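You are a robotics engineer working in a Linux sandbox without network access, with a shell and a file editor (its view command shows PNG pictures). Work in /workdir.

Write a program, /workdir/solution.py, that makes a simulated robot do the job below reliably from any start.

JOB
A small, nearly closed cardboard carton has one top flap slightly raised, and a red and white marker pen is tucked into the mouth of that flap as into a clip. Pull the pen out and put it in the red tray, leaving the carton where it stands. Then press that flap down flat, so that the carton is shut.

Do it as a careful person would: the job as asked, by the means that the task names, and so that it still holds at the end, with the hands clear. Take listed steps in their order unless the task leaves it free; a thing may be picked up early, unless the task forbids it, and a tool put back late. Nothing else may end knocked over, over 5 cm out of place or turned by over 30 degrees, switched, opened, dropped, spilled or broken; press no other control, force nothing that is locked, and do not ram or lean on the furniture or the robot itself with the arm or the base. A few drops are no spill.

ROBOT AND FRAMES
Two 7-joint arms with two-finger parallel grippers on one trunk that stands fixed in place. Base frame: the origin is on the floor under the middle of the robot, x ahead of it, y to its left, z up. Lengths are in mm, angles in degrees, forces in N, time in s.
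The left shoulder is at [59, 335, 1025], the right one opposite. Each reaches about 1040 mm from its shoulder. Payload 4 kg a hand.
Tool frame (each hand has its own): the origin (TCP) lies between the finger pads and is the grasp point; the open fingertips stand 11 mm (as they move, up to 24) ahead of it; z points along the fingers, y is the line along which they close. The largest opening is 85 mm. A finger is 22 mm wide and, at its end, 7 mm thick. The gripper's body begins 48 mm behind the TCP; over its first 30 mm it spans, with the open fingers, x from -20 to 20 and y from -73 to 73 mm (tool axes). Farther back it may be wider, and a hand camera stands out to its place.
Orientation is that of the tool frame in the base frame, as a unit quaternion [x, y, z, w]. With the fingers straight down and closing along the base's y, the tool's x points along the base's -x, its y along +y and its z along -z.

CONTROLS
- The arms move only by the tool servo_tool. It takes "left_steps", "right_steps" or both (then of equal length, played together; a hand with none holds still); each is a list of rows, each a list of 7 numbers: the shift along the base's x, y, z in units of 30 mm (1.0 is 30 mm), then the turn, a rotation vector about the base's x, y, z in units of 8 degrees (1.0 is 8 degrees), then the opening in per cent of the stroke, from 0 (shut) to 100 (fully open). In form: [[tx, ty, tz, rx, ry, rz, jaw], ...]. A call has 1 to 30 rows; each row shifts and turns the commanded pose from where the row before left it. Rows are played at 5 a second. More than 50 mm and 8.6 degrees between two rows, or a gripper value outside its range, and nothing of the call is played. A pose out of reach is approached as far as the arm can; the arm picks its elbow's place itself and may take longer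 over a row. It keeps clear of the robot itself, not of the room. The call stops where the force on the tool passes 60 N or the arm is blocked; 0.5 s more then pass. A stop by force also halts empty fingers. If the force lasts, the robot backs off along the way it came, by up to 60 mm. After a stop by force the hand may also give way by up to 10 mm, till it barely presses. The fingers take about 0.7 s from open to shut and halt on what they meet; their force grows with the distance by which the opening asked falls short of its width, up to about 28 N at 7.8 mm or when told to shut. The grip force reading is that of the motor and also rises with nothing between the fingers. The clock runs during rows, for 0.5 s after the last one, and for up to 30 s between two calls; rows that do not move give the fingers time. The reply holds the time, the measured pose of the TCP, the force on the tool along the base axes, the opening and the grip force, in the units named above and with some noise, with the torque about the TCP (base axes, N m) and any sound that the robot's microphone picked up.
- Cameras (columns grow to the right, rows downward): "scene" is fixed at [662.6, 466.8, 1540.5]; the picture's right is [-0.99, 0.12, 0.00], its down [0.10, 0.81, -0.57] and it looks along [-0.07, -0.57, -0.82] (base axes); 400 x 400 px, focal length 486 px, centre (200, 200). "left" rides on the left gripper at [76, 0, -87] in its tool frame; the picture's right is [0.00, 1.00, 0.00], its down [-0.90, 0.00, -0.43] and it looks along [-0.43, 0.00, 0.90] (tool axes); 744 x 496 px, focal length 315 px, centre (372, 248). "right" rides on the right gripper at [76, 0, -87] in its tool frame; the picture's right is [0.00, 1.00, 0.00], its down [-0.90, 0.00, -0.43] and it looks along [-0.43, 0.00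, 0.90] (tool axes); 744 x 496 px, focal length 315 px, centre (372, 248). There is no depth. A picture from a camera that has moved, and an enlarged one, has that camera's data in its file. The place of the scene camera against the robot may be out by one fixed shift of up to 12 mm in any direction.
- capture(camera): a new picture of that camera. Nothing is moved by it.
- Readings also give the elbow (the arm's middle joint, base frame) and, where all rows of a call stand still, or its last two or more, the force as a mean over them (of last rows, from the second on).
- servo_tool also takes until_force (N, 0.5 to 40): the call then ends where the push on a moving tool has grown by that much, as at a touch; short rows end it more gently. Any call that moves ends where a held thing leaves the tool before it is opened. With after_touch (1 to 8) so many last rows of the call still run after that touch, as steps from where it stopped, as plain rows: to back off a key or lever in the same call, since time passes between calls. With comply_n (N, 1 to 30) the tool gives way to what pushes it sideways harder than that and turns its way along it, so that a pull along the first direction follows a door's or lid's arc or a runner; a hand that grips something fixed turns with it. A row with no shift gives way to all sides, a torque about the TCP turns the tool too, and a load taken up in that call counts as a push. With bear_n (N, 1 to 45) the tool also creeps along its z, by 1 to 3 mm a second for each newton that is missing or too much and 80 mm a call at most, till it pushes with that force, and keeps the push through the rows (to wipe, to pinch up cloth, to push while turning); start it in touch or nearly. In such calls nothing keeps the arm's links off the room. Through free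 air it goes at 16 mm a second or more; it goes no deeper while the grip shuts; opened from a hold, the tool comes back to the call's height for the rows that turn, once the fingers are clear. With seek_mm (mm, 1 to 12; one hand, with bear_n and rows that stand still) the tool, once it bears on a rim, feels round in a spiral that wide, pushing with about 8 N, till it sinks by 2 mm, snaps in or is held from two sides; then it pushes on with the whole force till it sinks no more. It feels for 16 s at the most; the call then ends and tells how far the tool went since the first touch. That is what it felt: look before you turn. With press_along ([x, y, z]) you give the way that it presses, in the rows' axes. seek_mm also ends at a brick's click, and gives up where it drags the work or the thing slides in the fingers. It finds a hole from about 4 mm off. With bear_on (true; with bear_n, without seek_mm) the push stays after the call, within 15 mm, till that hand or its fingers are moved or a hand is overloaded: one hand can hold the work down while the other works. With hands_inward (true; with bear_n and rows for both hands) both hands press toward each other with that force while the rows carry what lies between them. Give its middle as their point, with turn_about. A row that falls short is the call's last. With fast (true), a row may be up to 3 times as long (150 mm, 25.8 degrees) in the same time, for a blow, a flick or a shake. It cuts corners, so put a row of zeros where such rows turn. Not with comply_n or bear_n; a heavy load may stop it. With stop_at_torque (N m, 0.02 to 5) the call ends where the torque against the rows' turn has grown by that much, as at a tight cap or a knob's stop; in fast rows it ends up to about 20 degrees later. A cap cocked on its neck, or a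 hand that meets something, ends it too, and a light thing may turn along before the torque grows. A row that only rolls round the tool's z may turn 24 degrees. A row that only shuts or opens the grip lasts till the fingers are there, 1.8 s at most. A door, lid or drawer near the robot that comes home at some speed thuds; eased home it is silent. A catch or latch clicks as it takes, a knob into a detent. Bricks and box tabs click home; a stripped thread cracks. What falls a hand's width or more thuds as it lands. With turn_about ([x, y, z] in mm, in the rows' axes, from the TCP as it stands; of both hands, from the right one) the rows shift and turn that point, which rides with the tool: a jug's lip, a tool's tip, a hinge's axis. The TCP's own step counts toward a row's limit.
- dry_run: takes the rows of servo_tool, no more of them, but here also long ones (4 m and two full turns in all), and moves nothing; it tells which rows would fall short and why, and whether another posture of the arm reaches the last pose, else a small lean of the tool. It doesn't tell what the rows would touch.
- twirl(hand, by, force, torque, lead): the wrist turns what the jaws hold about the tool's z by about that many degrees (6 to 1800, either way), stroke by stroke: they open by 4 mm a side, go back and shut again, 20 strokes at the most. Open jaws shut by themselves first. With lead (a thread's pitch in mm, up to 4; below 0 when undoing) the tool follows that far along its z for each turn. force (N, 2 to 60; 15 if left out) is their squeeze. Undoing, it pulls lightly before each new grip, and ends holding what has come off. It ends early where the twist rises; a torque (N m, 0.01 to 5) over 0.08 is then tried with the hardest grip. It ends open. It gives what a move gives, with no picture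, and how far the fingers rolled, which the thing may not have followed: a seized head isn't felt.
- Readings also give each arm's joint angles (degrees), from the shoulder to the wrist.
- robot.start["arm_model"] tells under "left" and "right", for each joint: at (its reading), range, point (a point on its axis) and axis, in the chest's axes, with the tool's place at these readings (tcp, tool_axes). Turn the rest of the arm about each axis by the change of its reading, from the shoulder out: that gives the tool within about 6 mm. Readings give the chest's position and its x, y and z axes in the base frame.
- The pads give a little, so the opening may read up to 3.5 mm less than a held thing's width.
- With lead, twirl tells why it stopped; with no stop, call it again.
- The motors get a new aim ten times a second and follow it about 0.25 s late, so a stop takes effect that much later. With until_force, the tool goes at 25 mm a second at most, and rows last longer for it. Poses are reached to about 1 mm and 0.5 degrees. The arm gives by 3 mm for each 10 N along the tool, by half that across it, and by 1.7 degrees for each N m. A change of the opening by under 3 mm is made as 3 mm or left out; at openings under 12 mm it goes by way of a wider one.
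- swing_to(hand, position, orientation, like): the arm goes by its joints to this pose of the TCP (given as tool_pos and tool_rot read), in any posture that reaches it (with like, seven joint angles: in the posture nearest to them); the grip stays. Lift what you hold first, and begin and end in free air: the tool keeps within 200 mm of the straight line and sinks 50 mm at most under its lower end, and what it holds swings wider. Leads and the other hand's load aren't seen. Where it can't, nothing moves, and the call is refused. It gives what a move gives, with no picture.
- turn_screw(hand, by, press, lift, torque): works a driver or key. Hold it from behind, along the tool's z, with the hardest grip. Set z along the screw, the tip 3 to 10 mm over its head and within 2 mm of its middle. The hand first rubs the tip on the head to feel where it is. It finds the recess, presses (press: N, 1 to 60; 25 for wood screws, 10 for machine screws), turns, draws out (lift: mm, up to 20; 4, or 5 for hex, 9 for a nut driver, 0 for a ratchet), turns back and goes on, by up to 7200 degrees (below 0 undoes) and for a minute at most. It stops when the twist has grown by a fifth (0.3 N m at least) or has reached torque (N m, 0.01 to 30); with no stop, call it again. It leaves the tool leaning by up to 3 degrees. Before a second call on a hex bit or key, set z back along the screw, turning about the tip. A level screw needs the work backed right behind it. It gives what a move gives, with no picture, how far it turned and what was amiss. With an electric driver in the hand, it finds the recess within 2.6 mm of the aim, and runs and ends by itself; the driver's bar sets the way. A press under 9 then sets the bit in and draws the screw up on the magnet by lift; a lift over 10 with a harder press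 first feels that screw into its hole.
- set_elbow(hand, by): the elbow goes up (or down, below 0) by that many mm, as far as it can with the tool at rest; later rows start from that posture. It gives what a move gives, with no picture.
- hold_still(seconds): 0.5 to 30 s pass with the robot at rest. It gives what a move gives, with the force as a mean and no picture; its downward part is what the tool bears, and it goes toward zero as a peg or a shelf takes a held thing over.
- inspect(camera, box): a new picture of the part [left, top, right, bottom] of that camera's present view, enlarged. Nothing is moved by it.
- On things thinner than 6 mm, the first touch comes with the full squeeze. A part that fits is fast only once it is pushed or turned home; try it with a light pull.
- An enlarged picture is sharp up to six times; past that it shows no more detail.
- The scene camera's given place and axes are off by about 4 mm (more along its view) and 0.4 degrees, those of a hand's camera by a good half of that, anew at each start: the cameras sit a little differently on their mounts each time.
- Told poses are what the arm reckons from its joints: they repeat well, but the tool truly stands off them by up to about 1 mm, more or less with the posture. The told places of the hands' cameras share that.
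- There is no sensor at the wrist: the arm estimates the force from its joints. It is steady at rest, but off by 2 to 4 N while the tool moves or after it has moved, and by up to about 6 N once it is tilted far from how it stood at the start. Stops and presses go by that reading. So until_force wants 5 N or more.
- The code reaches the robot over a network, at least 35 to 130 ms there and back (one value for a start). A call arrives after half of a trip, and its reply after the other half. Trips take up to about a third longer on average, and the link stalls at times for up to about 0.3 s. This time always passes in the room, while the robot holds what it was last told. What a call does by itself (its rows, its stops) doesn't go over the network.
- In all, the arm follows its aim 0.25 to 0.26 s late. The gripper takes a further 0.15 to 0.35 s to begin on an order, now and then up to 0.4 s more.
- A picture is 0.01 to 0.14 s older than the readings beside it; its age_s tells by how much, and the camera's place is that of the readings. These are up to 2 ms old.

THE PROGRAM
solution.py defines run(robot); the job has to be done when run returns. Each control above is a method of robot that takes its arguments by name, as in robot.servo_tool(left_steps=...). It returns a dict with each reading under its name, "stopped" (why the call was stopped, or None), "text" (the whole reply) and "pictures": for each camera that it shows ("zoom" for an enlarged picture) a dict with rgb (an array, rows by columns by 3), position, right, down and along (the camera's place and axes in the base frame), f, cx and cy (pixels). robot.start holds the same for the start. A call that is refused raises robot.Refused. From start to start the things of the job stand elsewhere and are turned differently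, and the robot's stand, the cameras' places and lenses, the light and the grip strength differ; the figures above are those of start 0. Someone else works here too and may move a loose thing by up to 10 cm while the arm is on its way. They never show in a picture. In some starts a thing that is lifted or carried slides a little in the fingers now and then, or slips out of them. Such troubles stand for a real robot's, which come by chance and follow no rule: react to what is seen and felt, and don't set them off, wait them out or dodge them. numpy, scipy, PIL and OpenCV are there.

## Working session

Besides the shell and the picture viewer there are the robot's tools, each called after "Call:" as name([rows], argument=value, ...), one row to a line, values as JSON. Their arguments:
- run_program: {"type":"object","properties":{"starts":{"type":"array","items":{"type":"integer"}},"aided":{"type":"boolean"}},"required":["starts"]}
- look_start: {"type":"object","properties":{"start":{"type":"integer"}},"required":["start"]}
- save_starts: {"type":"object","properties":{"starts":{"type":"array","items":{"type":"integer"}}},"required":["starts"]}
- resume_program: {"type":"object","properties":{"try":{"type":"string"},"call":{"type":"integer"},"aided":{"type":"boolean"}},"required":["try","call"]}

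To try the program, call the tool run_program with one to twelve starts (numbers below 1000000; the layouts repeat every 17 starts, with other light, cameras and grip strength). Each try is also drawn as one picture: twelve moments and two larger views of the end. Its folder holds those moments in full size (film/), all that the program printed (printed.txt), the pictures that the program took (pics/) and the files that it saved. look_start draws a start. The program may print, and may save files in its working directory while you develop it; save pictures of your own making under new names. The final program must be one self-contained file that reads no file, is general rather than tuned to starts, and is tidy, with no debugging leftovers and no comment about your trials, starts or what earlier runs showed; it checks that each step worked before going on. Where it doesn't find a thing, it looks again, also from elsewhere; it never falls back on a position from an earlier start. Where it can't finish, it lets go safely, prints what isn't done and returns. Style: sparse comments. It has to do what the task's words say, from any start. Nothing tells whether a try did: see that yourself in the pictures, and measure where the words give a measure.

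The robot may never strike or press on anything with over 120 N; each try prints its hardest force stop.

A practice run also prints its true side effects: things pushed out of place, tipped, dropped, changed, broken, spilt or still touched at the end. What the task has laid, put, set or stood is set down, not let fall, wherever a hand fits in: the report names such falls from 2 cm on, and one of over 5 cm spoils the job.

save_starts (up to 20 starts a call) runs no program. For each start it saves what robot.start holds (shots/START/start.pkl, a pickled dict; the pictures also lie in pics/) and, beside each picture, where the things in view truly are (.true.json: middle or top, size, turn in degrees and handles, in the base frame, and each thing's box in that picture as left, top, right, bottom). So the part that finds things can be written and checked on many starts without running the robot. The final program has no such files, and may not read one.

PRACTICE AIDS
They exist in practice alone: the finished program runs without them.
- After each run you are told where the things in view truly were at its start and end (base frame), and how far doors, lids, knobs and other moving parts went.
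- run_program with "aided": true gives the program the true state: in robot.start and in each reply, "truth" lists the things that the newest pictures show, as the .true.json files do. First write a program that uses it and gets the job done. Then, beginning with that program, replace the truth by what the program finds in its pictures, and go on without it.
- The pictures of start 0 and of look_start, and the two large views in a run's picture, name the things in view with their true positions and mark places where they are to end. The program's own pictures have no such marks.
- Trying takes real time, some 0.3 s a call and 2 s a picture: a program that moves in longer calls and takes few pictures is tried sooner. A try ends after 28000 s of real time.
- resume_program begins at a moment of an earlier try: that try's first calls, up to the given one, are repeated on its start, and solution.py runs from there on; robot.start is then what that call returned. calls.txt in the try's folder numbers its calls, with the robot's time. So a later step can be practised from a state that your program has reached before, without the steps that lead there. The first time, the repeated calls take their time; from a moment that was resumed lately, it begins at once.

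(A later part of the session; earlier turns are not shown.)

View /workdir/runs/016_start105/film.png

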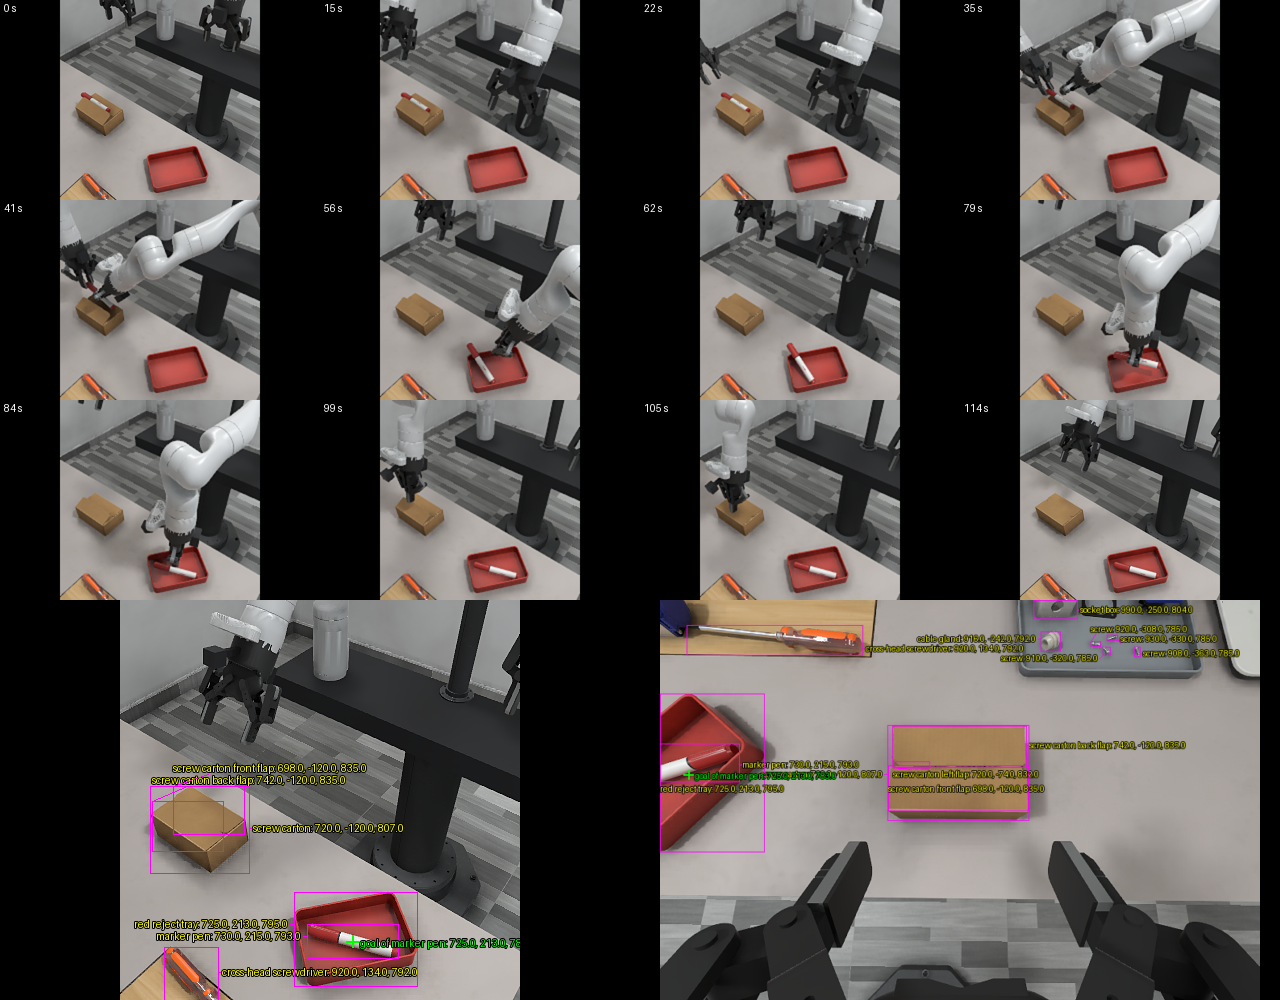

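View /workdir/runs/016_start101/film.png

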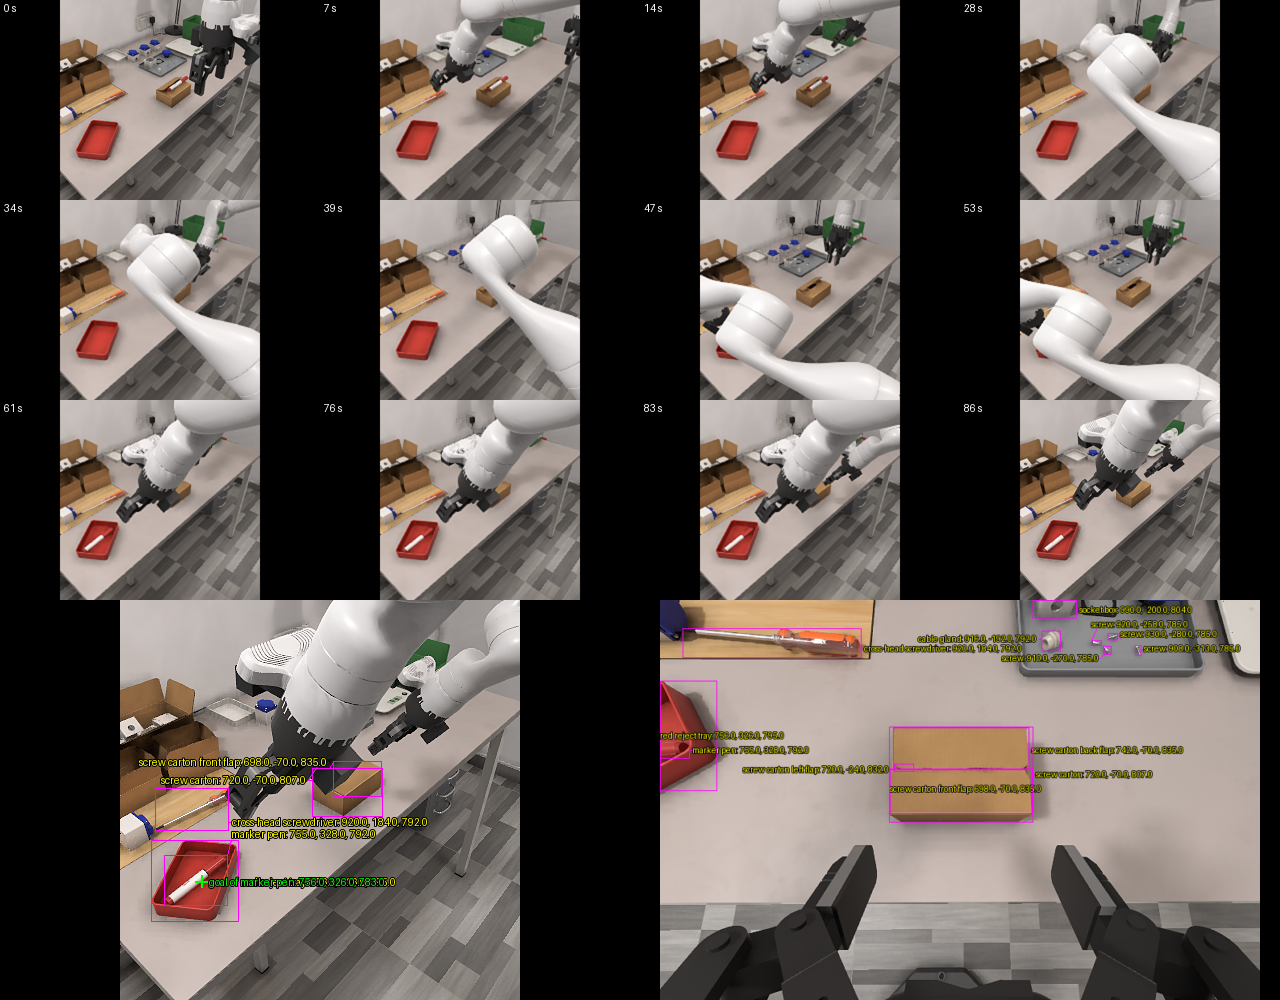

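```bash
cd /workdir/runs/016_start105 && ls . pics film && cut -c1-200 calls.txt
```

```text
.:
calls.txt
film
film.png
pics
printed.txt
solution.py

film:
00_0s.png
01_15s.png
02_22s.png
03_35s.png
04_41s.png
05_56s.png
06_62s.png
07_79s.png
08_84s.png
09_99s.png
10_105s.png
11_114s.png

pics:
000_left.json
000_left.png
000_right.json
000_right.png
000_scene.json
000_scene.png
006_left.json
006_left.png
007_right.json
007_right.png
012_left.json
012_left.png
013_right.json
013_right.png
020_left.json
020_left.png
021_right.json
021_right.png
038_left.json
038_left.png
039_right.json
039_right.png
043_left.json
043_left.png
044_right.json
044_right.png
050_left.json
050_left.png
051_right.json
051_right.png
058_left.json
058_left.png
059_right.json
059_right.png
063_left.json
063_left.png
064_right.json
064_right.png
065_zoom.json
065_zoom.png
076_left.json
076_left.png
077_right.json
077_right.png
078_zoom.json
078_zoom.png
1 6.8 s servo_tool
2 8.2 s servo_tool
3 14.6 s servo_tool
4 14.7 s capture
5 14.9 s capture
6 21.5 s servo_tool
7 28.7 s servo_tool
8 28.8 s capture
9 29.0 s capture
10 30.5 s servo_tool
11 32.0 s servo_tool
12 33.5 s servo_tool
13 35.1 s servo_tool
14 36.3 s servo_tool
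15 36.4 s capture
16 36.6 s capture
17 38.2 s servo_tool
18 39.6 s servo_tool
19 41.5 s servo_tool
20 42.7 s servo_tool
21 43.9 s servo_tool
22 47.4 s servo_tool
23 48.8 s servo_tool
24 50.2 s servo_tool
25 51.0 s servo_tool
26 52.2 s servo_tool
27 56.5 s servo_tool
28 61.7 s servo_tool
29 61.8 s capture
30 62.0 s capture
31 66.2 s servo_tool
32 72.0 s servo_tool
33 72.1 s capture
34 72.3 s capture
35 73.8 s servo_tool
36 75.2 s servo_tool
37 76.6 s servo_tool
38 78.8 s servo_tool
39 79.0 s capture
40 79.1 s capture
41 80.4 s servo_tool
42 82.0 s servo_tool
43 83.2 s servo_tool
44 84.5 s servo_tool
45 88.4 s servo_tool
46 88.6 s capture
47 88.7 s capture
48 92.6 s servo_tool
49 95.8 s servo_tool
50 96.0 s capture
51 96.1 s capture
52 96.3 s inspect
53 99.2 s servo_tool
54 100.2 s servo_tool
55 105.0 s servo_tool
56 106.3 s servo_tool
57 107.9 s servo_tool
58 108.9 s servo_tool
59 111.8 s servo_tool
60 111.9 s capture
61 112.0 s capture
62 112.2 s inspect
63 113.2 s servo_tool
64 114.2 s servo_tool
```

Call:
run_program(starts=[110,111,112,113,114,115,116,117,2024,31337,500000,987654], aided=false)

```text
start 110: the program ran to its end; ended at 87 s after 49 calls; force stops 0; side effects: none; picture: runs/017_start110/film.png
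truly, at the start (base frame, mm): marker pen middle [763.0, -143.0, 845.0], turned -90.0 degrees; red reject tray top [733.0, 184.0, 783.0], turned -24.0 degrees; screw carton back flap middle [794.0, -120.0, 845.0], turned to -65.0 degrees (shut -90.0, open 0.0); red reject tray middle [733.0, 184.0, 795.0], turned -24.0 degrees; screw carton front flap middle [748.0, -120.0, 835.0], turned to -90.0 degrees (shut -90.0, open 5.0); screw carton right flap middle [770.0, -165.0, 832.0], turned to -90.0 degrees (shut -90.0, open 13.0); screw carton left flap middle [770.0, -75.0, 832.0], turned to -90.0 degrees (shut -90.0, open 0.0); screw carton middle [770.0, -120.0, 807.0], turned -90.0 degrees
truly, at the end (base frame, mm): marker pen middle [731.0, 183.0, 792.0], turned -54.0 degrees; red reject tray top [733.0, 184.0, 783.0], turned -24.0 degrees; screw carton back flap middle [792.0, -120.0, 835.0], turned to -90.0 degrees (shut -90.0, open 0.0); screw carton front flap middle [748.0, -120.0, 835.0], turned to -90.0 degrees (shut -90.0, open 5.0); screw carton right flap middle [770.0, -165.0, 832.0], turned to -90.0 degrees (shut -90.0, open 13.0); screw carton left flap middle [770.0, -75.0, 832.0], turned to -90.0 degrees (shut -90.0, open 0.0); screw carton middle [770.0, -120.0, 807.0], turned -90.0 degrees; screw middle [787.0, -140.0, 786.0], turned -78.0 degrees; red reject tray middle [733.0, 184.0, 795.0], turned -24.0 degrees; cable gland middle [966.0, -242.0, 792.0], turned 125.0 degrees; cross-head screwdriver middle [970.0, 134.0, 792.0], turned -96.0 degrees; screw middle [960.0, -320.0, 785.0], turned -87.0 degrees; screw middle [970.0, -308.0, 785.0], turned 158.0 degrees; screw middle [980.0, -330.0, 785.0], turned -2.0 degrees; screw middle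 [958.0, -363.0, 785.0], turned 88.0 degrees; socket box middle [1040.0, -250.0, 804.0], turned -87.0 degrees
truly, parts that move: screw carton back flap turns from -90 (shut) to 0 (open) degrees: -65 at the start, -90 to -65 on the way, -90 at the end; screw carton front flap turns from -90 (shut) to 5 (open) degrees: -90 at the start, -90 to -90 on the way, -90 at the end; screw carton right flap turns from -90 (shut) to 13 (open) degrees: -90 at the start, -90 to -90 on the way, -90 at the end; screw carton left flap turns from -90 (shut) to 0 (open) degrees: -90 at the start, -90 to -90 on the way, -90 at the end; socket lid turns from 0 (shut) to 115 (open) degrees: -0 at the start, -0 to -0 on the way, -0 at the end; gland carton front flap turns from -90 (shut) to 11 (open) degrees: 11 at the start, 11 to 11 on the way, 11 at the end; gasket carton front flap turns from -90 (shut) to 8 (open) degrees: 8 at the start, 8 to 8 on the way, 8 at the end; gland carton right flap turns from -90 (shut) to 0 (open) degrees: -3 at the start, -3 to -3 on the way, -3 at the end
Done: the pen is in the tray and the flap is shut.

start 111: the program ran to its end; ended at 85 s after 48 calls; force stops 0; side effects: none; picture: runs/017_start111/film.png
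truly, at the start (base frame, mm): marker pen middle [763.0, -143.0, 845.0], turned -90.0 degrees; red reject tray top [828.0, 285.0, 783.0], turned 151.0 degrees; screw carton back flap middle [794.0, -120.0, 845.0], turned to -65.0 degrees (shut -90.0, open 0.0); screw carton front flap middle [748.0, -120.0, 835.0], turned to -90.0 degrees (shut -90.0, open 5.0); screw carton right flap middle [770.0, -165.0, 832.0], turned to -90.0 degrees (shut -90.0, open 13.0); screw carton left flap middle [770.0, -75.0, 832.0], turned to -90.0 degrees (shut -90.0, open 0.0); screw carton middle [770.0, -120.0, 807.0], turned -90.0 degrees
truly, at the end (base frame, mm): marker pen middle [825.0, 284.0, 792.0], turned -60.0 degrees; red reject tray top [828.0, 285.0, 783.0], turned 151.0 degrees; screw carton back flap middle [792.0, -120.0, 835.0], turned to -90.0 degrees (shut -90.0, open 0.0); screw carton front flap middle [749.0, -120.0, 835.0], turned to -90.0 degrees (shut -90.0, open 5.0); screw carton right flap middle [771.0, -165.0, 832.0], turned to -90.0 degrees (shut -90.0, open 13.0); screw carton left flap middle [771.0, -74.0, 832.0], turned to -90.0 degrees (shut -90.0, open 0.0); screw carton middle [771.0, -120.0, 807.0], turned -90.0 degrees; screw middle [788.0, -139.0, 786.0], turned -78.0 degrees; cable gland middle [966.0, -242.0, 792.0], turned 125.0 degrees; cross-head screwdriver middle [970.0, 134.0, 792.0], turned -96.0 degrees; screw middle [960.0, -320.0, 785.0], turned -87.0 degrees; screw middle [970.0, -308.0, 785.0], turned 158.0 degrees; screw middle [980.0, -330.0, 785.0], turned -2.0 degrees; screw middle [958.0, -363.0, 785.0], turned 88.0 degrees; socket box middle [1040.0, -250.0, 804.0], turned -87.0 degrees; grey parts tray middle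 [1005.0, -320.0, 787.0], turned -90.0 degrees
truly, parts that move: screw carton back flap turns from -90 (shut) to 0 (open) degrees: -65 at the start, -90 to -65 on the way, -90 at the end; screw carton front flap turns from -90 (shut) to 5 (open) degrees: -90 at the start, -90 to -90 on the way, -90 at the end; screw carton right flap turns from -90 (shut) to 13 (open) degrees: -90 at the start, -90 to -90 on the way, -90 at the end; screw carton left flap turns from -90 (shut) to 0 (open) degrees: -90 at the start, -90 to -90 on the way, -90 at the end; socket lid turns from 0 (shut) to 115 (open) degrees: -0 at the start, -0 to -0 on the way, -0 at the end; gland carton front flap turns from -90 (shut) to 11 (open) degrees: 11 at the start, 11 to 11 on the way, 11 at the end; gasket carton right flap turns from -90 (shut) to 0 (open) degrees: 0 at the start, 0 to 0 on the way, 0 at the end
Done: the pen is in the tray and the flap is shut.

start 112: the program ran to its end; ended at 89 s after 49 calls; force stops 0; side effects: none; picture: runs/017_start112/film.png
truly, at the start (base frame, mm): marker pen middle [813.0, -143.0, 845.0], turned -90.0 degrees; red reject tray top [752.0, 76.0, 783.0], turned 157.0 degrees; screw carton back flap middle [844.0, -120.0, 845.0], turned to -65.0 degrees (shut -90.0, open 0.0); red reject tray middle [752.0, 76.0, 795.0], turned 157.0 degrees; screw carton front flap middle [798.0, -120.0, 835.0], turned to -90.0 degrees (shut -90.0, open 5.0); screw carton right flap middle [820.0, -165.0, 832.0], turned to -90.0 degrees (shut -90.0, open 13.0); screw carton left flap middle [820.0, -75.0, 832.0], turned to -90.0 degrees (shut -90.0, open 0.0); screw carton middle [820.0, -120.0, 807.0], turned -90.0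 degrees
truly, at the end (base frame, mm): marker pen middle [751.0, 76.0, 792.0], turned -53.0 degrees; red reject tray top [752.0, 76.0, 783.0], turned 157.0 degrees; screw carton back flap middle [842.0, -120.0, 835.0], turned to -90.0 degrees (shut -90.0, open 0.0); screw carton front flap middle [798.0, -120.0, 835.0], turned to -90.0 degrees (shut -90.0, open 5.0); screw carton right flap middle [820.0, -165.0, 832.0], turned to -90.0 degrees (shut -90.0, open 13.0); screw carton left flap middle [820.0, -75.0, 832.0], turned to -90.0 degrees (shut -90.0, open 0.0); screw carton middle [820.0, -120.0, 807.0], turned -90.0 degrees; red reject tray middle [752.0, 76.0, 795.0], turned 157.0 degrees; cable gland middle [1016.0, -242.0, 792.0], turned 125.0 degrees; cross-head screwdriver middle [1020.0, 134.0, 792.0], turned -96.0 degrees; screw middle [1010.0, -320.0, 785.0], turned -87.0 degrees; screw middle [1020.0, -308.0, 785.0], turned 158.0 degrees; screw middle [1030.0, -330.0, 785.0], turned -2.0 degrees; screw middle [1008.0, -363.0, 785.0], turned 88.0 degrees; socket box middle [1090.0, -250.0, 804.0], turned -87.0 degrees; grey parts tray middle [1055.0, -320.0, 787.0], turned -90.0 degrees
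truly, parts that move: screw carton back flap turns from -90 (shut) to 0 (open) degrees: -65 at the start, -90 to -65 on the way, -90 at the end; screw carton front flap turns from -90 (shut) to 5 (open) degrees: -90 at the start, -90 to -90 on the way, -90 at the end; screw carton right flap turns from -90 (shut) to 13 (open) degrees: -90 at the start, -90 to -90 on the way, -90 at the end; screw carton left flap turns from -90 (shut) to 0 (open) degrees: -90 at the start, -90 to -90 on the way, -90 at the end; parts scale tare button slides from 0 (shut) to 2 (open) mm: -0 at the start, -0 to -0 on the way, -0 at the end; gasket carton front flap turns from -90 (shut) to 8 (open) degrees: 8 at the start, 8 to 8 on the way, 8 at the end; gland carton front flap turns from -90 (shut) to 11 (open) degrees: 11 at the start, 11 to 11 on the way, 11 at the end; gasket carton right flap turns from -90 (shut) to 0 (open) degrees: 0 at the start, 0 to 0 on the way, 0 at the end
Done: the pen is in the tray and the flap is shut.

start 113: the program ran to its end; ended at 85 s after 48 calls; force stops 0; side effects: none; picture: runs/017_start113/film.png
truly, at the start (base frame, mm): marker pen middle [763.0, -143.0, 845.0], turned -90.0 degrees; red reject tray top [820.0, 106.0, 783.0], turned 169.0 degrees; screw carton back flap middle [794.0, -120.0, 845.0], turned to -65.0 degrees (shut -90.0, open 0.0); screw carton front flap middle [748.0, -120.0, 835.0], turned to -90.0 degrees (shut -90.0, open 5.0); screw carton right flap middle [770.0, -165.0, 832.0], turned to -90.0 degrees (shut -90.0, open 13.0)
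truly, at the end (base frame, mm): marker pen middle [821.0, 105.0, 792.0], turned -40.0 degrees; red reject tray top [820.0, 106.0, 783.0], turned 169.0 degrees; screw carton back flap middle [792.0, -120.0, 835.0], turned to -90.0 degrees (shut -90.0, open 0.0); screw carton front flap middle [749.0, -120.0, 835.0], turned to -90.0 degrees (shut -90.0, open 5.0); screw carton right flap middle [771.0, -165.0, 832.0], turned to -90.0 degrees (shut -90.0, open 13.0); screw carton left flap middle [771.0, -74.0, 832.0], turned to -90.0 degrees (shut -90.0, open 0.0); screw carton middle [771.0, -120.0, 807.0], turned -90.0 degrees; red reject tray middle [820.0, 106.0, 795.0], turned 169.0 degrees; cable gland middle [966.0, -242.0, 792.0], turned 125.0 degrees; cross-head screwdriver middle [970.0, 134.0, 792.0], turned -96.0 degrees; screw middle [960.0, -320.0, 785.0], turned -87.0 degrees; screw middle [970.0, -308.0, 785.0], turned 158.0 degrees; screw middle [980.0, -330.0, 785.0], turned -2.0 degrees; screw middle [958.0, -363.0, 785.0], turned 88.0 degrees; socket box middle [1040.0, -250.0, 804.0], turned -87.0 degrees; grey parts tray middle [1005.0, -320.0, 787.0], turned -90.0 degrees
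truly, parts that move: screw carton back flap turns from -90 (shut) to 0 (open) degrees: -65 at the start, -90 to -65 on the way, -90 at the end; screw carton front flap turns from -90 (shut) to 5 (open) degrees: -90 at the start, -90 to -90 on the way, -90 at the end; screw carton right flap turns from -90 (shut) to 13 (open) degrees: -90 at the start, -90 to -90 on the way, -90 at the end; socket lid turns from 0 (shut) to 115 (open) degrees: -0 at the start, -0 to -0 on the way, -0 at the end; socket lid turns from 0 (shut) to 115 (open) degrees: -0 at the start, -0 to -0 on the way, -0 at the end; socket lid turns from 0 (shut) to 115 (open) degrees: -0 at the start, -0 to -0 on the way, -0 at the end; screw carton left flap turns from -90 (shut) to 0 (open) degrees: -90 at the start, -90 to -90 on the way, -90 at the end; gasket carton front flap turns from -90 (shut) to 8 (open) degrees: 8 at the start, 8 to 8 on the way, 8 at the end
Done: the pen is in the tray and the flap is shut.

start 114: the program ran to its end; ended at 114 s after 67 calls; force stops 0; side effects: none; picture: runs/017_start114/film.png
truly, at the start (base frame, mm): marker pen middle [763.0, -143.0, 845.0], turned -90.0 degrees; red reject tray top [768.0, 173.0, 783.0], turned 121.0 degrees; screw carton back flap middle [794.0, -120.0, 845.0], turned to -65.0 degrees (shut -90.0, open 0.0); red reject tray middle [768.0, 173.0, 795.0], turned 121.0 degrees; screw carton left flap middle [770.0, -75.0, 832.0], turned to -90.0 degrees (shut -90.0, open 0.0); screw carton front flap middle [748.0, -120.0, 835.0], turned to -90.0 degrees (shut -90.0, open 5.0)
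truly, at the end (base frame, mm): marker pen middle [768.0, 174.0, 792.0], turned -83.0 degrees; red reject tray top [768.0, 173.0, 783.0], turned 121.0 degrees; screw carton back flap middle [792.0, -120.0, 835.0], turned to -90.0 degrees (shut -90.0, open 0.0); screw carton front flap middle [748.0, -120.0, 835.0], turned to -90.0 degrees (shut -90.0, open 5.0); screw carton right flap middle [770.0, -165.0, 832.0], turned to -90.0 degrees (shut -90.0, open 13.0); screw carton left flap middle [770.0, -74.0, 832.0], turned to -90.0 degrees (shut -90.0, open 0.0); screw carton middle [770.0, -120.0, 807.0], turned -90.0 degrees; screw middle [787.0, -139.0, 786.0], turned -78.0 degrees; red reject tray middle [768.0, 173.0, 795.0], turned 121.0 degrees; cable gland middle [966.0, -242.0, 792.0], turned 125.0 degrees; cross-head screwdriver middle [970.0, 134.0, 792.0], turned -96.0 degrees; screw middle [960.0, -320.0, 785.0], turned -87.0 degrees; screw middle [970.0, -308.0, 785.0], turned 158.0 degrees; screw middle [980.0, -330.0, 785.0], turned -2.0 degrees; screw middle [958.0, -363.0, 785.0], turned 88.0 degrees; socket box middle [1040.0, -250.0, 804.0], turned -87.0 degrees
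truly, parts that move: screw carton back flap turns from -90 (shut) to 0 (open) degrees: -65 at the start, -90 to -65 on the way, -90 at the end; screw carton left flap turns from -90 (shut) to 0 (open) degrees: -90 at the start, -90 to -90 on the way, -90 at the end; screw carton front flap turns from -90 (shut) to 5 (open) degrees: -90 at the start, -90 to -90 on the way, -90 at the end; screw carton right flap turns from -90 (shut) to 13 (open) degrees: -90 at the start, -90 to -90 on the way, -90 at the end; socket lid turns from 0 (shut) to 115 (open) degrees: -0 at the start, -0 to -0 on the way, -0 at the end; gland carton front flap turns from -90 (shut) to 11 (open) degrees: 11 at the start, 11 to 11 on the way, 11 at the end; gasket carton front flap turns from -90 (shut) to 8 (open) degrees: 8 at the start, 8 to 8 on the way, 8 at the end; gland carton right flap turns from -90 (shut) to 0 (open) degrees: -3 at the start, -3 to -3 on the way, -3 at the end
Trying again: the pen slipped out of the fingers.
Done: the pen is in the tray and the flap is shut.

start 115: the program ran to its end; ended at 84 s after 48 calls; force stops 0; side effects: none; picture: runs/017_start115/film.png
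truly, at the start (base frame, mm): marker pen middle [813.0, -143.0, 845.0], turned -90.0 degrees; red reject tray top [794.0, 229.0, 783.0], turned 105.0 degrees; screw carton back flap middle [844.0, -120.0, 845.0], turned to -65.0 degrees (shut -90.0, open 0.0); screw carton front flap middle [798.0, -120.0, 835.0], turned to -90.0 degrees (shut -90.0, open 5.0); screw carton right flap middle [820.0, -165.0, 832.0], turned to -90.0 degrees (shut -90.0, open 13.0); screw carton left flap middle [820.0, -75.0, 832.0], turned to -90.0 degrees (shut -90.0, open 0.0); screw carton middle [820.0, -120.0, 807.0], turned -90.0 degrees
truly, at the end (base frame, mm): marker pen middle [794.0, 227.0, 792.0], turned -69.0 degrees; red reject tray top [794.0, 229.0, 783.0], turned 105.0 degrees; screw carton back flap middle [842.0, -120.0, 835.0], turned to -90.0 degrees (shut -90.0, open 0.0); screw carton front flap middle [798.0, -120.0, 835.0], turned to -90.0 degrees (shut -90.0, open 5.0); screw carton left flap middle [820.0, -75.0, 832.0], turned to -90.0 degrees (shut -90.0, open 0.0); screw carton right flap middle [820.0, -166.0, 832.0], turned to -90.0 degrees (shut -90.0, open 13.0); screw carton middle [820.0, -120.0, 807.0], turned -90.0 degrees; cable gland middle [1016.0, -242.0, 792.0], turned 125.0 degrees; cross-head screwdriver middle [1020.0, 134.0, 792.0], turned -96.0 degrees; screw middle [1010.0, -320.0, 785.0], turned -87.0 degrees; screw middle [1020.0, -308.0, 785.0], turned 158.0 degrees; red reject tray middle [794.0, 229.0, 795.0], turned 105.0 degrees; screw middle [1030.0, -330.0, 785.0], turned -2.0 degrees; screw middle [1008.0, -363.0, 785.0], turned 88.0 degrees; socket box middle [1090.0, -250.0, 804.0], turned -87.0 degrees; grey parts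 tray middle [1055.0, -320.0, 787.0], turned -90.0 degrees
truly, parts that move: screw carton back flap turns from -90 (shut) to 0 (open) degrees: -65 at the start, -90 to -65 on the way, -90 at the end; screw carton front flap turns from -90 (shut) to 5 (open) degrees: -90 at the start, -90 to -90 on the way, -90 at the end; screw carton right flap turns from -90 (shut) to 13 (open) degrees: -90 at the start, -90 to -90 on the way, -90 at the end; screw carton left flap turns from -90 (shut) to 0 (open) degrees: -90 at the start, -90 to -90 on the way, -90 at the end; parts scale tare button slides from 0 (shut) to 2 (open) mm: -0 at the start, -0 to -0 on the way, -0 at the end; gland carton front flap turns from -90 (shut) to 11 (open) degrees: 11 at the start, 11 to 11 on the way, 11 at the end; gasket carton front flap turns from -90 (shut) to 8 (open) degrees: 8 at the start, 8 to 8 on the way, 8 at the end; gland carton left flap turns from -90 (shut) to 0 (open) degrees: -1 at the start, -1 to -1 on the way, -1 at the end
Done: the pen is in the tray and the flap is shut.

start 116: the program ran to its end; ended at 84 s after 49 calls; force stops 0; side effects: none; picture: runs/017_start116/film.png
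truly, at the start (base frame, mm): marker pen middle [763.0, -93.0, 845.0], turned -90.0 degrees; red reject tray top [720.0, 333.0, 783.0], turned -9.0 degrees; screw carton back flap middle [794.0, -70.0, 845.0], turned to -65.0 degrees (shut -90.0, open 0.0); red reject tray middle [720.0, 333.0, 795.0], turned -9.0 degrees; screw carton front flap middle [748.0, -70.0, 835.0], turned to -90.0 degrees (shut -90.0, open 5.0); screw carton right flap middle [770.0, -115.0, 832.0], turned to -90.0 degrees (shut -90.0, open 13.0)
truly, at the end (base frame, mm): marker pen middle [735.0, 334.0, 792.0], turned -47.0 degrees; red reject tray top [720.0, 333.0, 783.0], turned -9.0 degrees; screw carton back flap middle [792.0, -70.0, 835.0], turned to -90.0 degrees (shut -90.0, open 0.0); screw carton front flap middle [749.0, -70.0, 835.0], turned to -90.0 degrees (shut -90.0, open 5.0); screw carton right flap middle [771.0, -115.0, 832.0], turned to -90.0 degrees (shut -90.0, open 13.0); screw carton left flap middle [771.0, -24.0, 832.0], turned to -90.0 degrees (shut -90.0, open 0.0); screw carton middle [771.0, -70.0, 807.0], turned -90.0 degrees; screw middle [788.0, -89.0, 786.0], turned -78.0 degrees; cable gland middle [966.0, -192.0, 792.0], turned 125.0 degrees; red reject tray middle [720.0, 333.0, 795.0], turned -9.0 degrees; cross-head screwdriver middle [970.0, 184.0, 792.0], turned -96.0 degrees; screw middle [960.0, -270.0, 785.0], turned -87.0 degrees; screw middle [970.0, -258.0, 785.0], turned 158.0 degrees; screw middle [980.0, -280.0, 785.0], turned -2.0 degrees; screw middle [958.0, -313.0, 785.0], turned 88.0 degrees; socket box middle [1040.0, -200.0, 804.0], turned -87.0 degrees
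truly, parts that move: screw carton back flap turns from -90 (shut) to 0 (open) degrees: -65 at the start, -90 to -65 on the way, -90 at the end; screw carton front flap turns from -90 (shut) to 5 (open) degrees: -90 at the start, -90 to -90 on the way, -90 at the end; screw carton right flap turns from -90 (shut) to 13 (open) degrees: -90 at the start, -90 to -90 on the way, -90 at the end; screw carton left flap turns from -90 (shut) to 0 (open) degrees: -90 at the start, -90 to -90 on the way, -90 at the end; gland carton front flap turns from -90 (shut) to 11 (open) degrees: 11 at the start, 11 to 11 on the way, 11 at the end; gasket carton front flap turns from -90 (shut) to 8 (open) degrees: 8 at the start, 8 to 8 on the way, 8 at the end; socket lid turns from 0 (shut) to 115 (open) degrees: -0 at the start, -0 to -0 on the way, -0 at the end; gland carton right flap turns from -90 (shut) to 0 (open) degrees: -3 at the start, -3 to -3 on the way, -3 at the end
Trying again: the pen slipped out of the fingers.
Done: the pen is in the tray and the flap is shut.

start 117: the program ran to its end; ended at 117 s after 65 calls; force stops 0; side effects: none; picture: runs/017_start117/film.png
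truly, at the start (base frame, mm): marker pen middle [763.0, -143.0, 845.0], turned -90.0 degrees; red reject tray top [761.0, 324.0, 783.0], turned -171.0 degrees; screw carton back flap middle [794.0, -120.0, 845.0], turned to -65.0 degrees (shut -90.0, open 0.0); screw carton front flap middle [748.0, -120.0, 835.0], turned to -90.0 degrees (shut -90.0, open 5.0); screw carton right flap middle [770.0, -165.0, 832.0], turned to -90.0 degrees (shut -90.0, open 13.0); screw carton left flap middle [770.0, -75.0, 832.0], turned to -90.0 degrees (shut -90.0, open 0.0); screw carton middle [770.0, -120.0, 807.0], turned -90.0 degrees
truly, at the end (base frame, mm): marker pen middle [762.0, 329.0, 793.0], turned -22.0 degrees; red reject tray top [761.0, 324.0, 783.0], turned -171.0 degrees; screw carton back flap middle [792.0, -120.0, 835.0], turned to -90.0 degrees (shut -90.0, open 0.0); screw carton front flap middle [748.0, -120.0, 835.0], turned to -90.0 degrees (shut -90.0, open 5.0); screw carton right flap middle [770.0, -165.0, 832.0], turned to -90.0 degrees (shut -90.0, open 13.0); screw carton left flap middle [770.0, -74.0, 832.0], turned to -90.0 degrees (shut -90.0, open 0.0); screw carton middle [770.0, -120.0, 807.0], turned -90.0 degrees; screw middle [787.0, -139.0, 786.0], turned -78.0 degrees; cable gland middle [966.0, -242.0, 792.0], turned 125.0 degrees; cross-head screwdriver middle [970.0, 134.0, 792.0], turned -96.0 degrees; screw middle [960.0, -320.0, 785.0], turned -87.0 degrees; screw middle [970.0, -308.0, 785.0], turned 158.0 degrees; red reject tray middle [761.0, 324.0, 795.0], turned -171.0 degrees; screw middle [980.0, -330.0, 785.0], turned -2.0 degrees; screw middle [958.0, -363.0, 785.0], turned 88.0 degrees; socket box middle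 [1040.0, -250.0, 804.0], turned -87.0 degrees
truly, parts that move: screw carton back flap turns from -90 (shut) to 0 (open) degrees: -65 at the start, -90 to -65 on the way, -90 at the end; screw carton front flap turns from -90 (shut) to 5 (open) degrees: -90 at the start, -90 to -90 on the way, -90 at the end; screw carton right flap turns from -90 (shut) to 13 (open) degrees: -90 at the start, -90 to -90 on the way, -90 at the end; screw carton left flap turns from -90 (shut) to 0 (open) degrees: -90 at the start, -90 to -90 on the way, -90 at the end; socket lid turns from 0 (shut) to 115 (open) degrees: -0 at the start, -0 to -0 on the way, -0 at the end; gasket carton front flap turns from -90 (shut) to 8 (open) degrees: 8 at the start, 8 to 8 on the way, 8 at the end; socket lid turns from 0 (shut) to 115 (open) degrees: -0 at the start, -0 to -0 on the way, -0 at the end; socket lid turns from 0 (shut) to 115 (open) degrees: -0 at the start, -0 to -0 on the way, -0 at the end
Trying again: the left hand stopped short (stopped in row 12 (left hand): the held thing left the tool; the commanded pose is now the measured one).
Trying again: the left hand stopped short (stopped in row 1 (left hand): the held thing left the tool; the commanded pose is now the measured one).
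Done: the pen is in the tray and the flap is shut.

start 2024: the program ran to its end; ended at 88 s after 48 calls; force stops 0; side effects: none; picture: runs/017_start2024/film.png
truly, at the start (base frame, mm): marker pen middle [763.0, -143.0, 845.0], turned -90.0 degrees; red reject tray top [821.0, 59.0, 783.0], turned -148.0 degrees; screw carton back flap middle [794.0, -120.0, 845.0], turned to -65.0 degrees (shut -90.0, open 0.0); screw carton right flap middle [770.0, -165.0, 832.0], turned to -90.0 degrees (shut -90.0, open 13.0); screw carton front flap middle [748.0, -120.0, 835.0], turned to -90.0 degrees (shut -90.0, open 5.0); screw carton middle [770.0, -120.0, 807.0], turned -90.0 degrees; screw carton left flap middle [770.0, -75.0, 832.0], turned to -90.0 degrees (shut -90.0, open 0.0)
truly, at the end (base frame, mm): marker pen middle [818.0, 57.0, 792.0], turned 1.0 degrees; red reject tray top [821.0, 59.0, 783.0], turned -148.0 degrees; screw carton back flap middle [792.0, -120.0, 835.0], turned to -90.0 degrees (shut -90.0, open 0.0); screw carton front flap middle [748.0, -120.0, 835.0], turned to -90.0 degrees (shut -90.0, open 5.0); screw carton right flap middle [770.0, -166.0, 832.0], turned to -90.0 degrees (shut -90.0, open 13.0); screw carton left flap middle [770.0, -75.0, 832.0], turned to -90.0 degrees (shut -90.0, open 0.0); screw carton middle [770.0, -120.0, 807.0], turned -90.0 degrees; screw middle [787.0, -140.0, 786.0], turned -78.0 degrees; red reject tray middle [821.0, 59.0, 795.0], turned -148.0 degrees; cable gland middle [966.0, -242.0, 792.0], turned 125.0 degrees; cross-head screwdriver middle [970.0, 134.0, 792.0], turned -96.0 degrees; screw middle [960.0, -320.0, 785.0], turned -87.0 degrees; screw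 middle [970.0, -308.0, 785.0], turned 158.0 degrees; screw middle [980.0, -330.0, 785.0], turned -2.0 degrees; screw middle [958.0, -363.0, 785.0], turned 88.0 degrees; socket box middle [1040.0, -250.0, 804.0], turned -87.0 degrees
truly, parts that move: screw carton back flap turns from -90 (shut) to 0 (open) degrees: -65 at the start, -90 to -65 on the way, -90 at the end; screw carton right flap turns from -90 (shut) to 13 (open) degrees: -90 at the start, -90 to -90 on the way, -90 at the end; screw carton front flap turns from -90 (shut) to 5 (open) degrees: -90 at the start, -90 to -90 on the way, -90 at the end; screw carton left flap turns from -90 (shut) to 0 (open) degrees: -90 at the start, -90 to -90 on the way, -90 at the end; socket lid turns from 0 (shut) to 115 (open) degrees: -0 at the start, -0 to -0 on the way, -0 at the end; gasket carton front flap turns from -90 (shut) to 8 (open) degrees: 8 at the start, 8 to 8 on the way, 8 at the end; gasket carton right flap turns from -90 (shut) to 0 (open) degrees: 0 at the start, 0 to 0 on the way, 0 at the end
Done: the pen is in the tray and the flap is shut.

start 31337: the program ran to its end; ended at 83 s after 47 calls; force stops 0; side effects: none; picture: runs/017_start31337/film.png
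truly, at the start (base frame, mm): marker pen middle [713.0, -93.0, 845.0], turned -90.0 degrees; red reject tray top [766.0, 223.0, 783.0], turned -84.0 degrees; screw carton back flap middle [744.0, -70.0, 845.0], turned to -65.0 degrees (shut -90.0, open 0.0); screw carton front flap middle [698.0, -70.0, 835.0], turned to -90.0 degrees (shut -90.0, open 5.0); screw carton right flap middle [720.0, -115.0, 832.0], turned to -90.0 degrees (shut -90.0, open 13.0); screw carton left flap middle [720.0, -24.0, 832.0], turned to -90.0 degrees (shut -90.0, open 0.0); screw carton middle [720.0, -70.0, 807.0], turned -90.0 degrees; red reject tray middle [766.0, 223.0, 795.0], turned -84.0 degrees
truly, at the end (base frame, mm): marker pen middle [764.0, 224.0, 792.0], turned -84.0 degrees; red reject tray top [766.0, 223.0, 783.0], turned -84.0 degrees; screw carton back flap middle [742.0, -70.0, 835.0], turned to -90.0 degrees (shut -90.0, open 0.0); screw carton front flap middle [698.0, -70.0, 835.0], turned to -90.0 degrees (shut -90.0, open 5.0); screw carton right flap middle [720.0, -115.0, 832.0], turned to -90.0 degrees (shut -90.0, open 13.0); screw carton left flap middle [720.0, -24.0, 832.0], turned to -90.0 degrees (shut -90.0, open 0.0); screw carton middle [720.0, -70.0, 807.0], turned -90.0 degrees; screw middle [737.0, -89.0, 786.0], turned -78.0 degrees; cable gland middle [916.0, -192.0, 792.0], turned 125.0 degrees; red reject tray middle [766.0, 223.0, 795.0], turned -84.0 degrees; cross-head screwdriver middle [920.0, 184.0, 792.0], turned -96.0 degrees; screw middle [910.0, -269.0, 785.0], turned -87.0 degrees; screw middle [920.0, -257.0, 785.0], turned 158.0 degrees; screw middle [930.0, -280.0, 785.0], turned -2.0 degrees; screw middle [908.0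, -313.0, 785.0], turned 88.0 degrees; socket box middle [990.0, -200.0, 804.0], turned -87.0 degrees
truly, parts that move: screw carton back flap turns from -90 (shut) to 0 (open) degrees: -65 at the start, -90 to -65 on the way, -90 at the end; screw carton front flap turns from -90 (shut) to 5 (open) degrees: -90 at the start, -90 to -90 on the way, -90 at the end; screw carton right flap turns from -90 (shut) to 13 (open) degrees: -90 at the start, -90 to -90 on the way, -90 at the end; screw carton left flap turns from -90 (shut) to 0 (open) degrees: -90 at the start, -90 to -90 on the way, -90 at the end; socket lid turns from 0 (shut) to 115 (open) degrees: -0 at the start, -0 to -0 on the way, -0 at the end; gasket carton front flap turns from -90 (shut) to 8 (open) degrees: 8 at the start, 8 to 8 on the way, 8 at the end; gasket carton left flap turns from -90 (shut) to 0 (open) degrees: -15 at the start, -15 to -15 on the way, -15 at the end; gasket carton right flap turns from -90 (shut) to 0 (open) degrees: 0 at the start, 0 to 0 on the way, 0 at the end
Done: the pen is in the tray and the flap is shut.

start 500000: the program ran to its end; ended at 85 s after 48 calls; force stops 0; side effects: none; picture: runs/017_start500000/film.png
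truly, at the start (base frame, mm): marker pen middle [813.0, -143.0, 845.0], turned -90.0 degrees; red reject tray top [794.0, 229.0, 783.0], turned 105.0 degrees; screw carton back flap middle [844.0, -120.0, 845.0], turned to -65.0 degrees (shut -90.0, open 0.0)
truly, at the end (base frame, mm): marker pen middle [793.0, 229.0, 792.0], turned -76.0 degrees; red reject tray top [794.0, 229.0, 783.0], turned 105.0 degrees; screw carton back flap middle [842.0, -120.0, 835.0], turned to -90.0 degrees (shut -90.0, open 0.0); screw carton front flap middle [798.0, -120.0, 835.0], turned to -90.0 degrees (shut -90.0, open 5.0); screw carton right flap middle [820.0, -165.0, 832.0], turned to -90.0 degrees (shut -90.0, open 13.0); screw carton left flap middle [820.0, -75.0, 832.0], turned to -90.0 degrees (shut -90.0, open 0.0); screw carton middle [820.0, -120.0, 807.0], turned -90.0 degrees; screw middle [837.0, -140.0, 786.0], turned -78.0 degrees; cable gland middle [1016.0, -242.0, 792.0], turned 125.0 degrees; cross-head screwdriver middle [1020.0, 134.0, 792.0], turned -96.0 degrees; screw middle [1010.0, -320.0, 785.0], turned -87.0 degrees; screw middle [1020.0, -308.0, 785.0], turned 158.0 degrees; red reject tray middle [794.0, 229.0, 795.0], turned 105.0 degrees; screw middle [1030.0, -330.0, 785.0], turned -2.0 degrees; screw middle [1008.0, -363.0, 785.0], turned 88.0 degrees; socket box middle [1090.0, -250.0, 804.0], turned -87.0 degrees
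truly, parts that move: screw carton back flap turns from -90 (shut) to 0 (open) degrees: -65 at the start, -90 to -65 on the way, -90 at the end; screw carton right flap turns from -90 (shut) to 13 (open) degrees: -90 at the start, -90 to -90 on the way, -90 at the end; screw carton front flap turns from -90 (shut) to 5 (open) degrees: -90 at the start, -90 to -90 on the way, -90 at the end; screw carton left flap turns from -90 (shut) to 0 (open) degrees: -90 at the start, -90 to -90 on the way, -90 at the end; socket lid turns from 0 (shut) to 115 (open) degrees: -0 at the start, -0 to -0 on the way, -0 at the end; parts scale tare button slides from 0 (shut) to 2 (open) mm: -0 at the start, -0 to -0 on the way, -0 at the end; gland carton front flap turns from -90 (shut) to 11 (open) degrees: 11 at the start, 11 to 11 on the way, 11 at the end; gasket carton front flap turns from -90 (shut) to 8 (open) degrees: 8 at the start, 8 to 8 on the way, 8 at the end
Done: the pen is in the tray and the flap is shut.

start 987654: the program ran to its end; ended at 80 s after 48 calls; force stops 0; side effects: none; picture: runs/017_start987654/film.png
truly, at the start (base frame, mm): marker pen middle [763.0, -193.0, 845.0], turned -90.0 degrees; red reject tray top [733.0, 56.0, 783.0], turned 8.0 degrees; screw carton back flap middle [794.0, -170.0, 845.0], turned to -65.0 degrees (shut -90.0, open 0.0); screw carton front flap middle [748.0, -170.0, 835.0], turned to -90.0 degrees (shut -90.0, open 5.0); screw carton right flap middle [770.0, -215.0, 832.0], turned to -90.0 degrees (shut -90.0, open 13.0); red reject tray middle [733.0, 56.0, 795.0], turned 8.0 degrees
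truly, at the end (base frame, mm): marker pen middle [733.0, 53.0, 792.0], turned -22.0 degrees; red reject tray top [733.0, 56.0, 783.0], turned 8.0 degrees; screw carton back flap middle [792.0, -170.0, 835.0], turned to -90.0 degrees (shut -90.0, open 0.0); screw carton front flap middle [748.0, -170.0, 835.0], turned to -90.0 degrees (shut -90.0, open 5.0); screw carton left flap middle [770.0, -124.0, 832.0], turned to -90.0 degrees (shut -90.0, open 0.0); screw carton right flap middle [770.0, -215.0, 832.0], turned to -90.0 degrees (shut -90.0, open 13.0); screw carton middle [770.0, -170.0, 807.0], turned -90.0 degrees; red reject tray middle [733.0, 56.0, 795.0], turned 8.0 degrees; cable gland middle [966.0, -292.0, 792.0], turned 125.0 degrees; cross-head screwdriver middle [970.0, 84.0, 792.0], turned -96.0 degrees; screw middle [960.0, -370.0, 785.0], turned -87.0 degrees; screw middle [970.0, -358.0, 785.0], turned 158.0 degrees; screw middle [980.0, -380.0, 785.0], turned -2.0 degrees; screw middle [958.0, -413.0, 785.0], turned 88.0 degrees; socket box middle [1040.0, -300.0, 804.0], turned -87.0 degrees; grey parts tray middle [1005.0, -370.0, 787.0], turned -90.0 degrees
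truly, parts that move: screw carton back flap turns from -90 (shut) to 0 (open) degrees: -65 at the start, -90 to -65 on the way, -90 at the end; screw carton front flap turns from -90 (shut) to 5 (open) degrees: -90 at the start, -90 to -90 on the way, -90 at the end; screw carton right flap turns from -90 (shut) to 13 (open) degrees: -90 at the start, -90 to -90 on the way, -90 at the end; screw carton left flap turns from -90 (shut) to 0 (open) degrees: -90 at the start, -90 to -90 on the way, -90 at the end; socket lid turns from 0 (shut) to 115 (open) degrees: -0 at the start, -0 to -0 on the way, -0 at the end; gasket carton front flap turns from -90 (shut) to 8 (open) degrees: 8 at the start, 8 to 8 on the way, 8 at the end; gland carton front flap turns from -90 (shut) to 11 (open) degrees: 11 at the start, 11 to 11 on the way, 11 at the end; gasket carton right flap turns from -90 (shut) to 0 (open) degrees: 0 at the start, 0 to 0 on the way, 0 at the end
Done: the pen is in the tray and the flap is shut.
```

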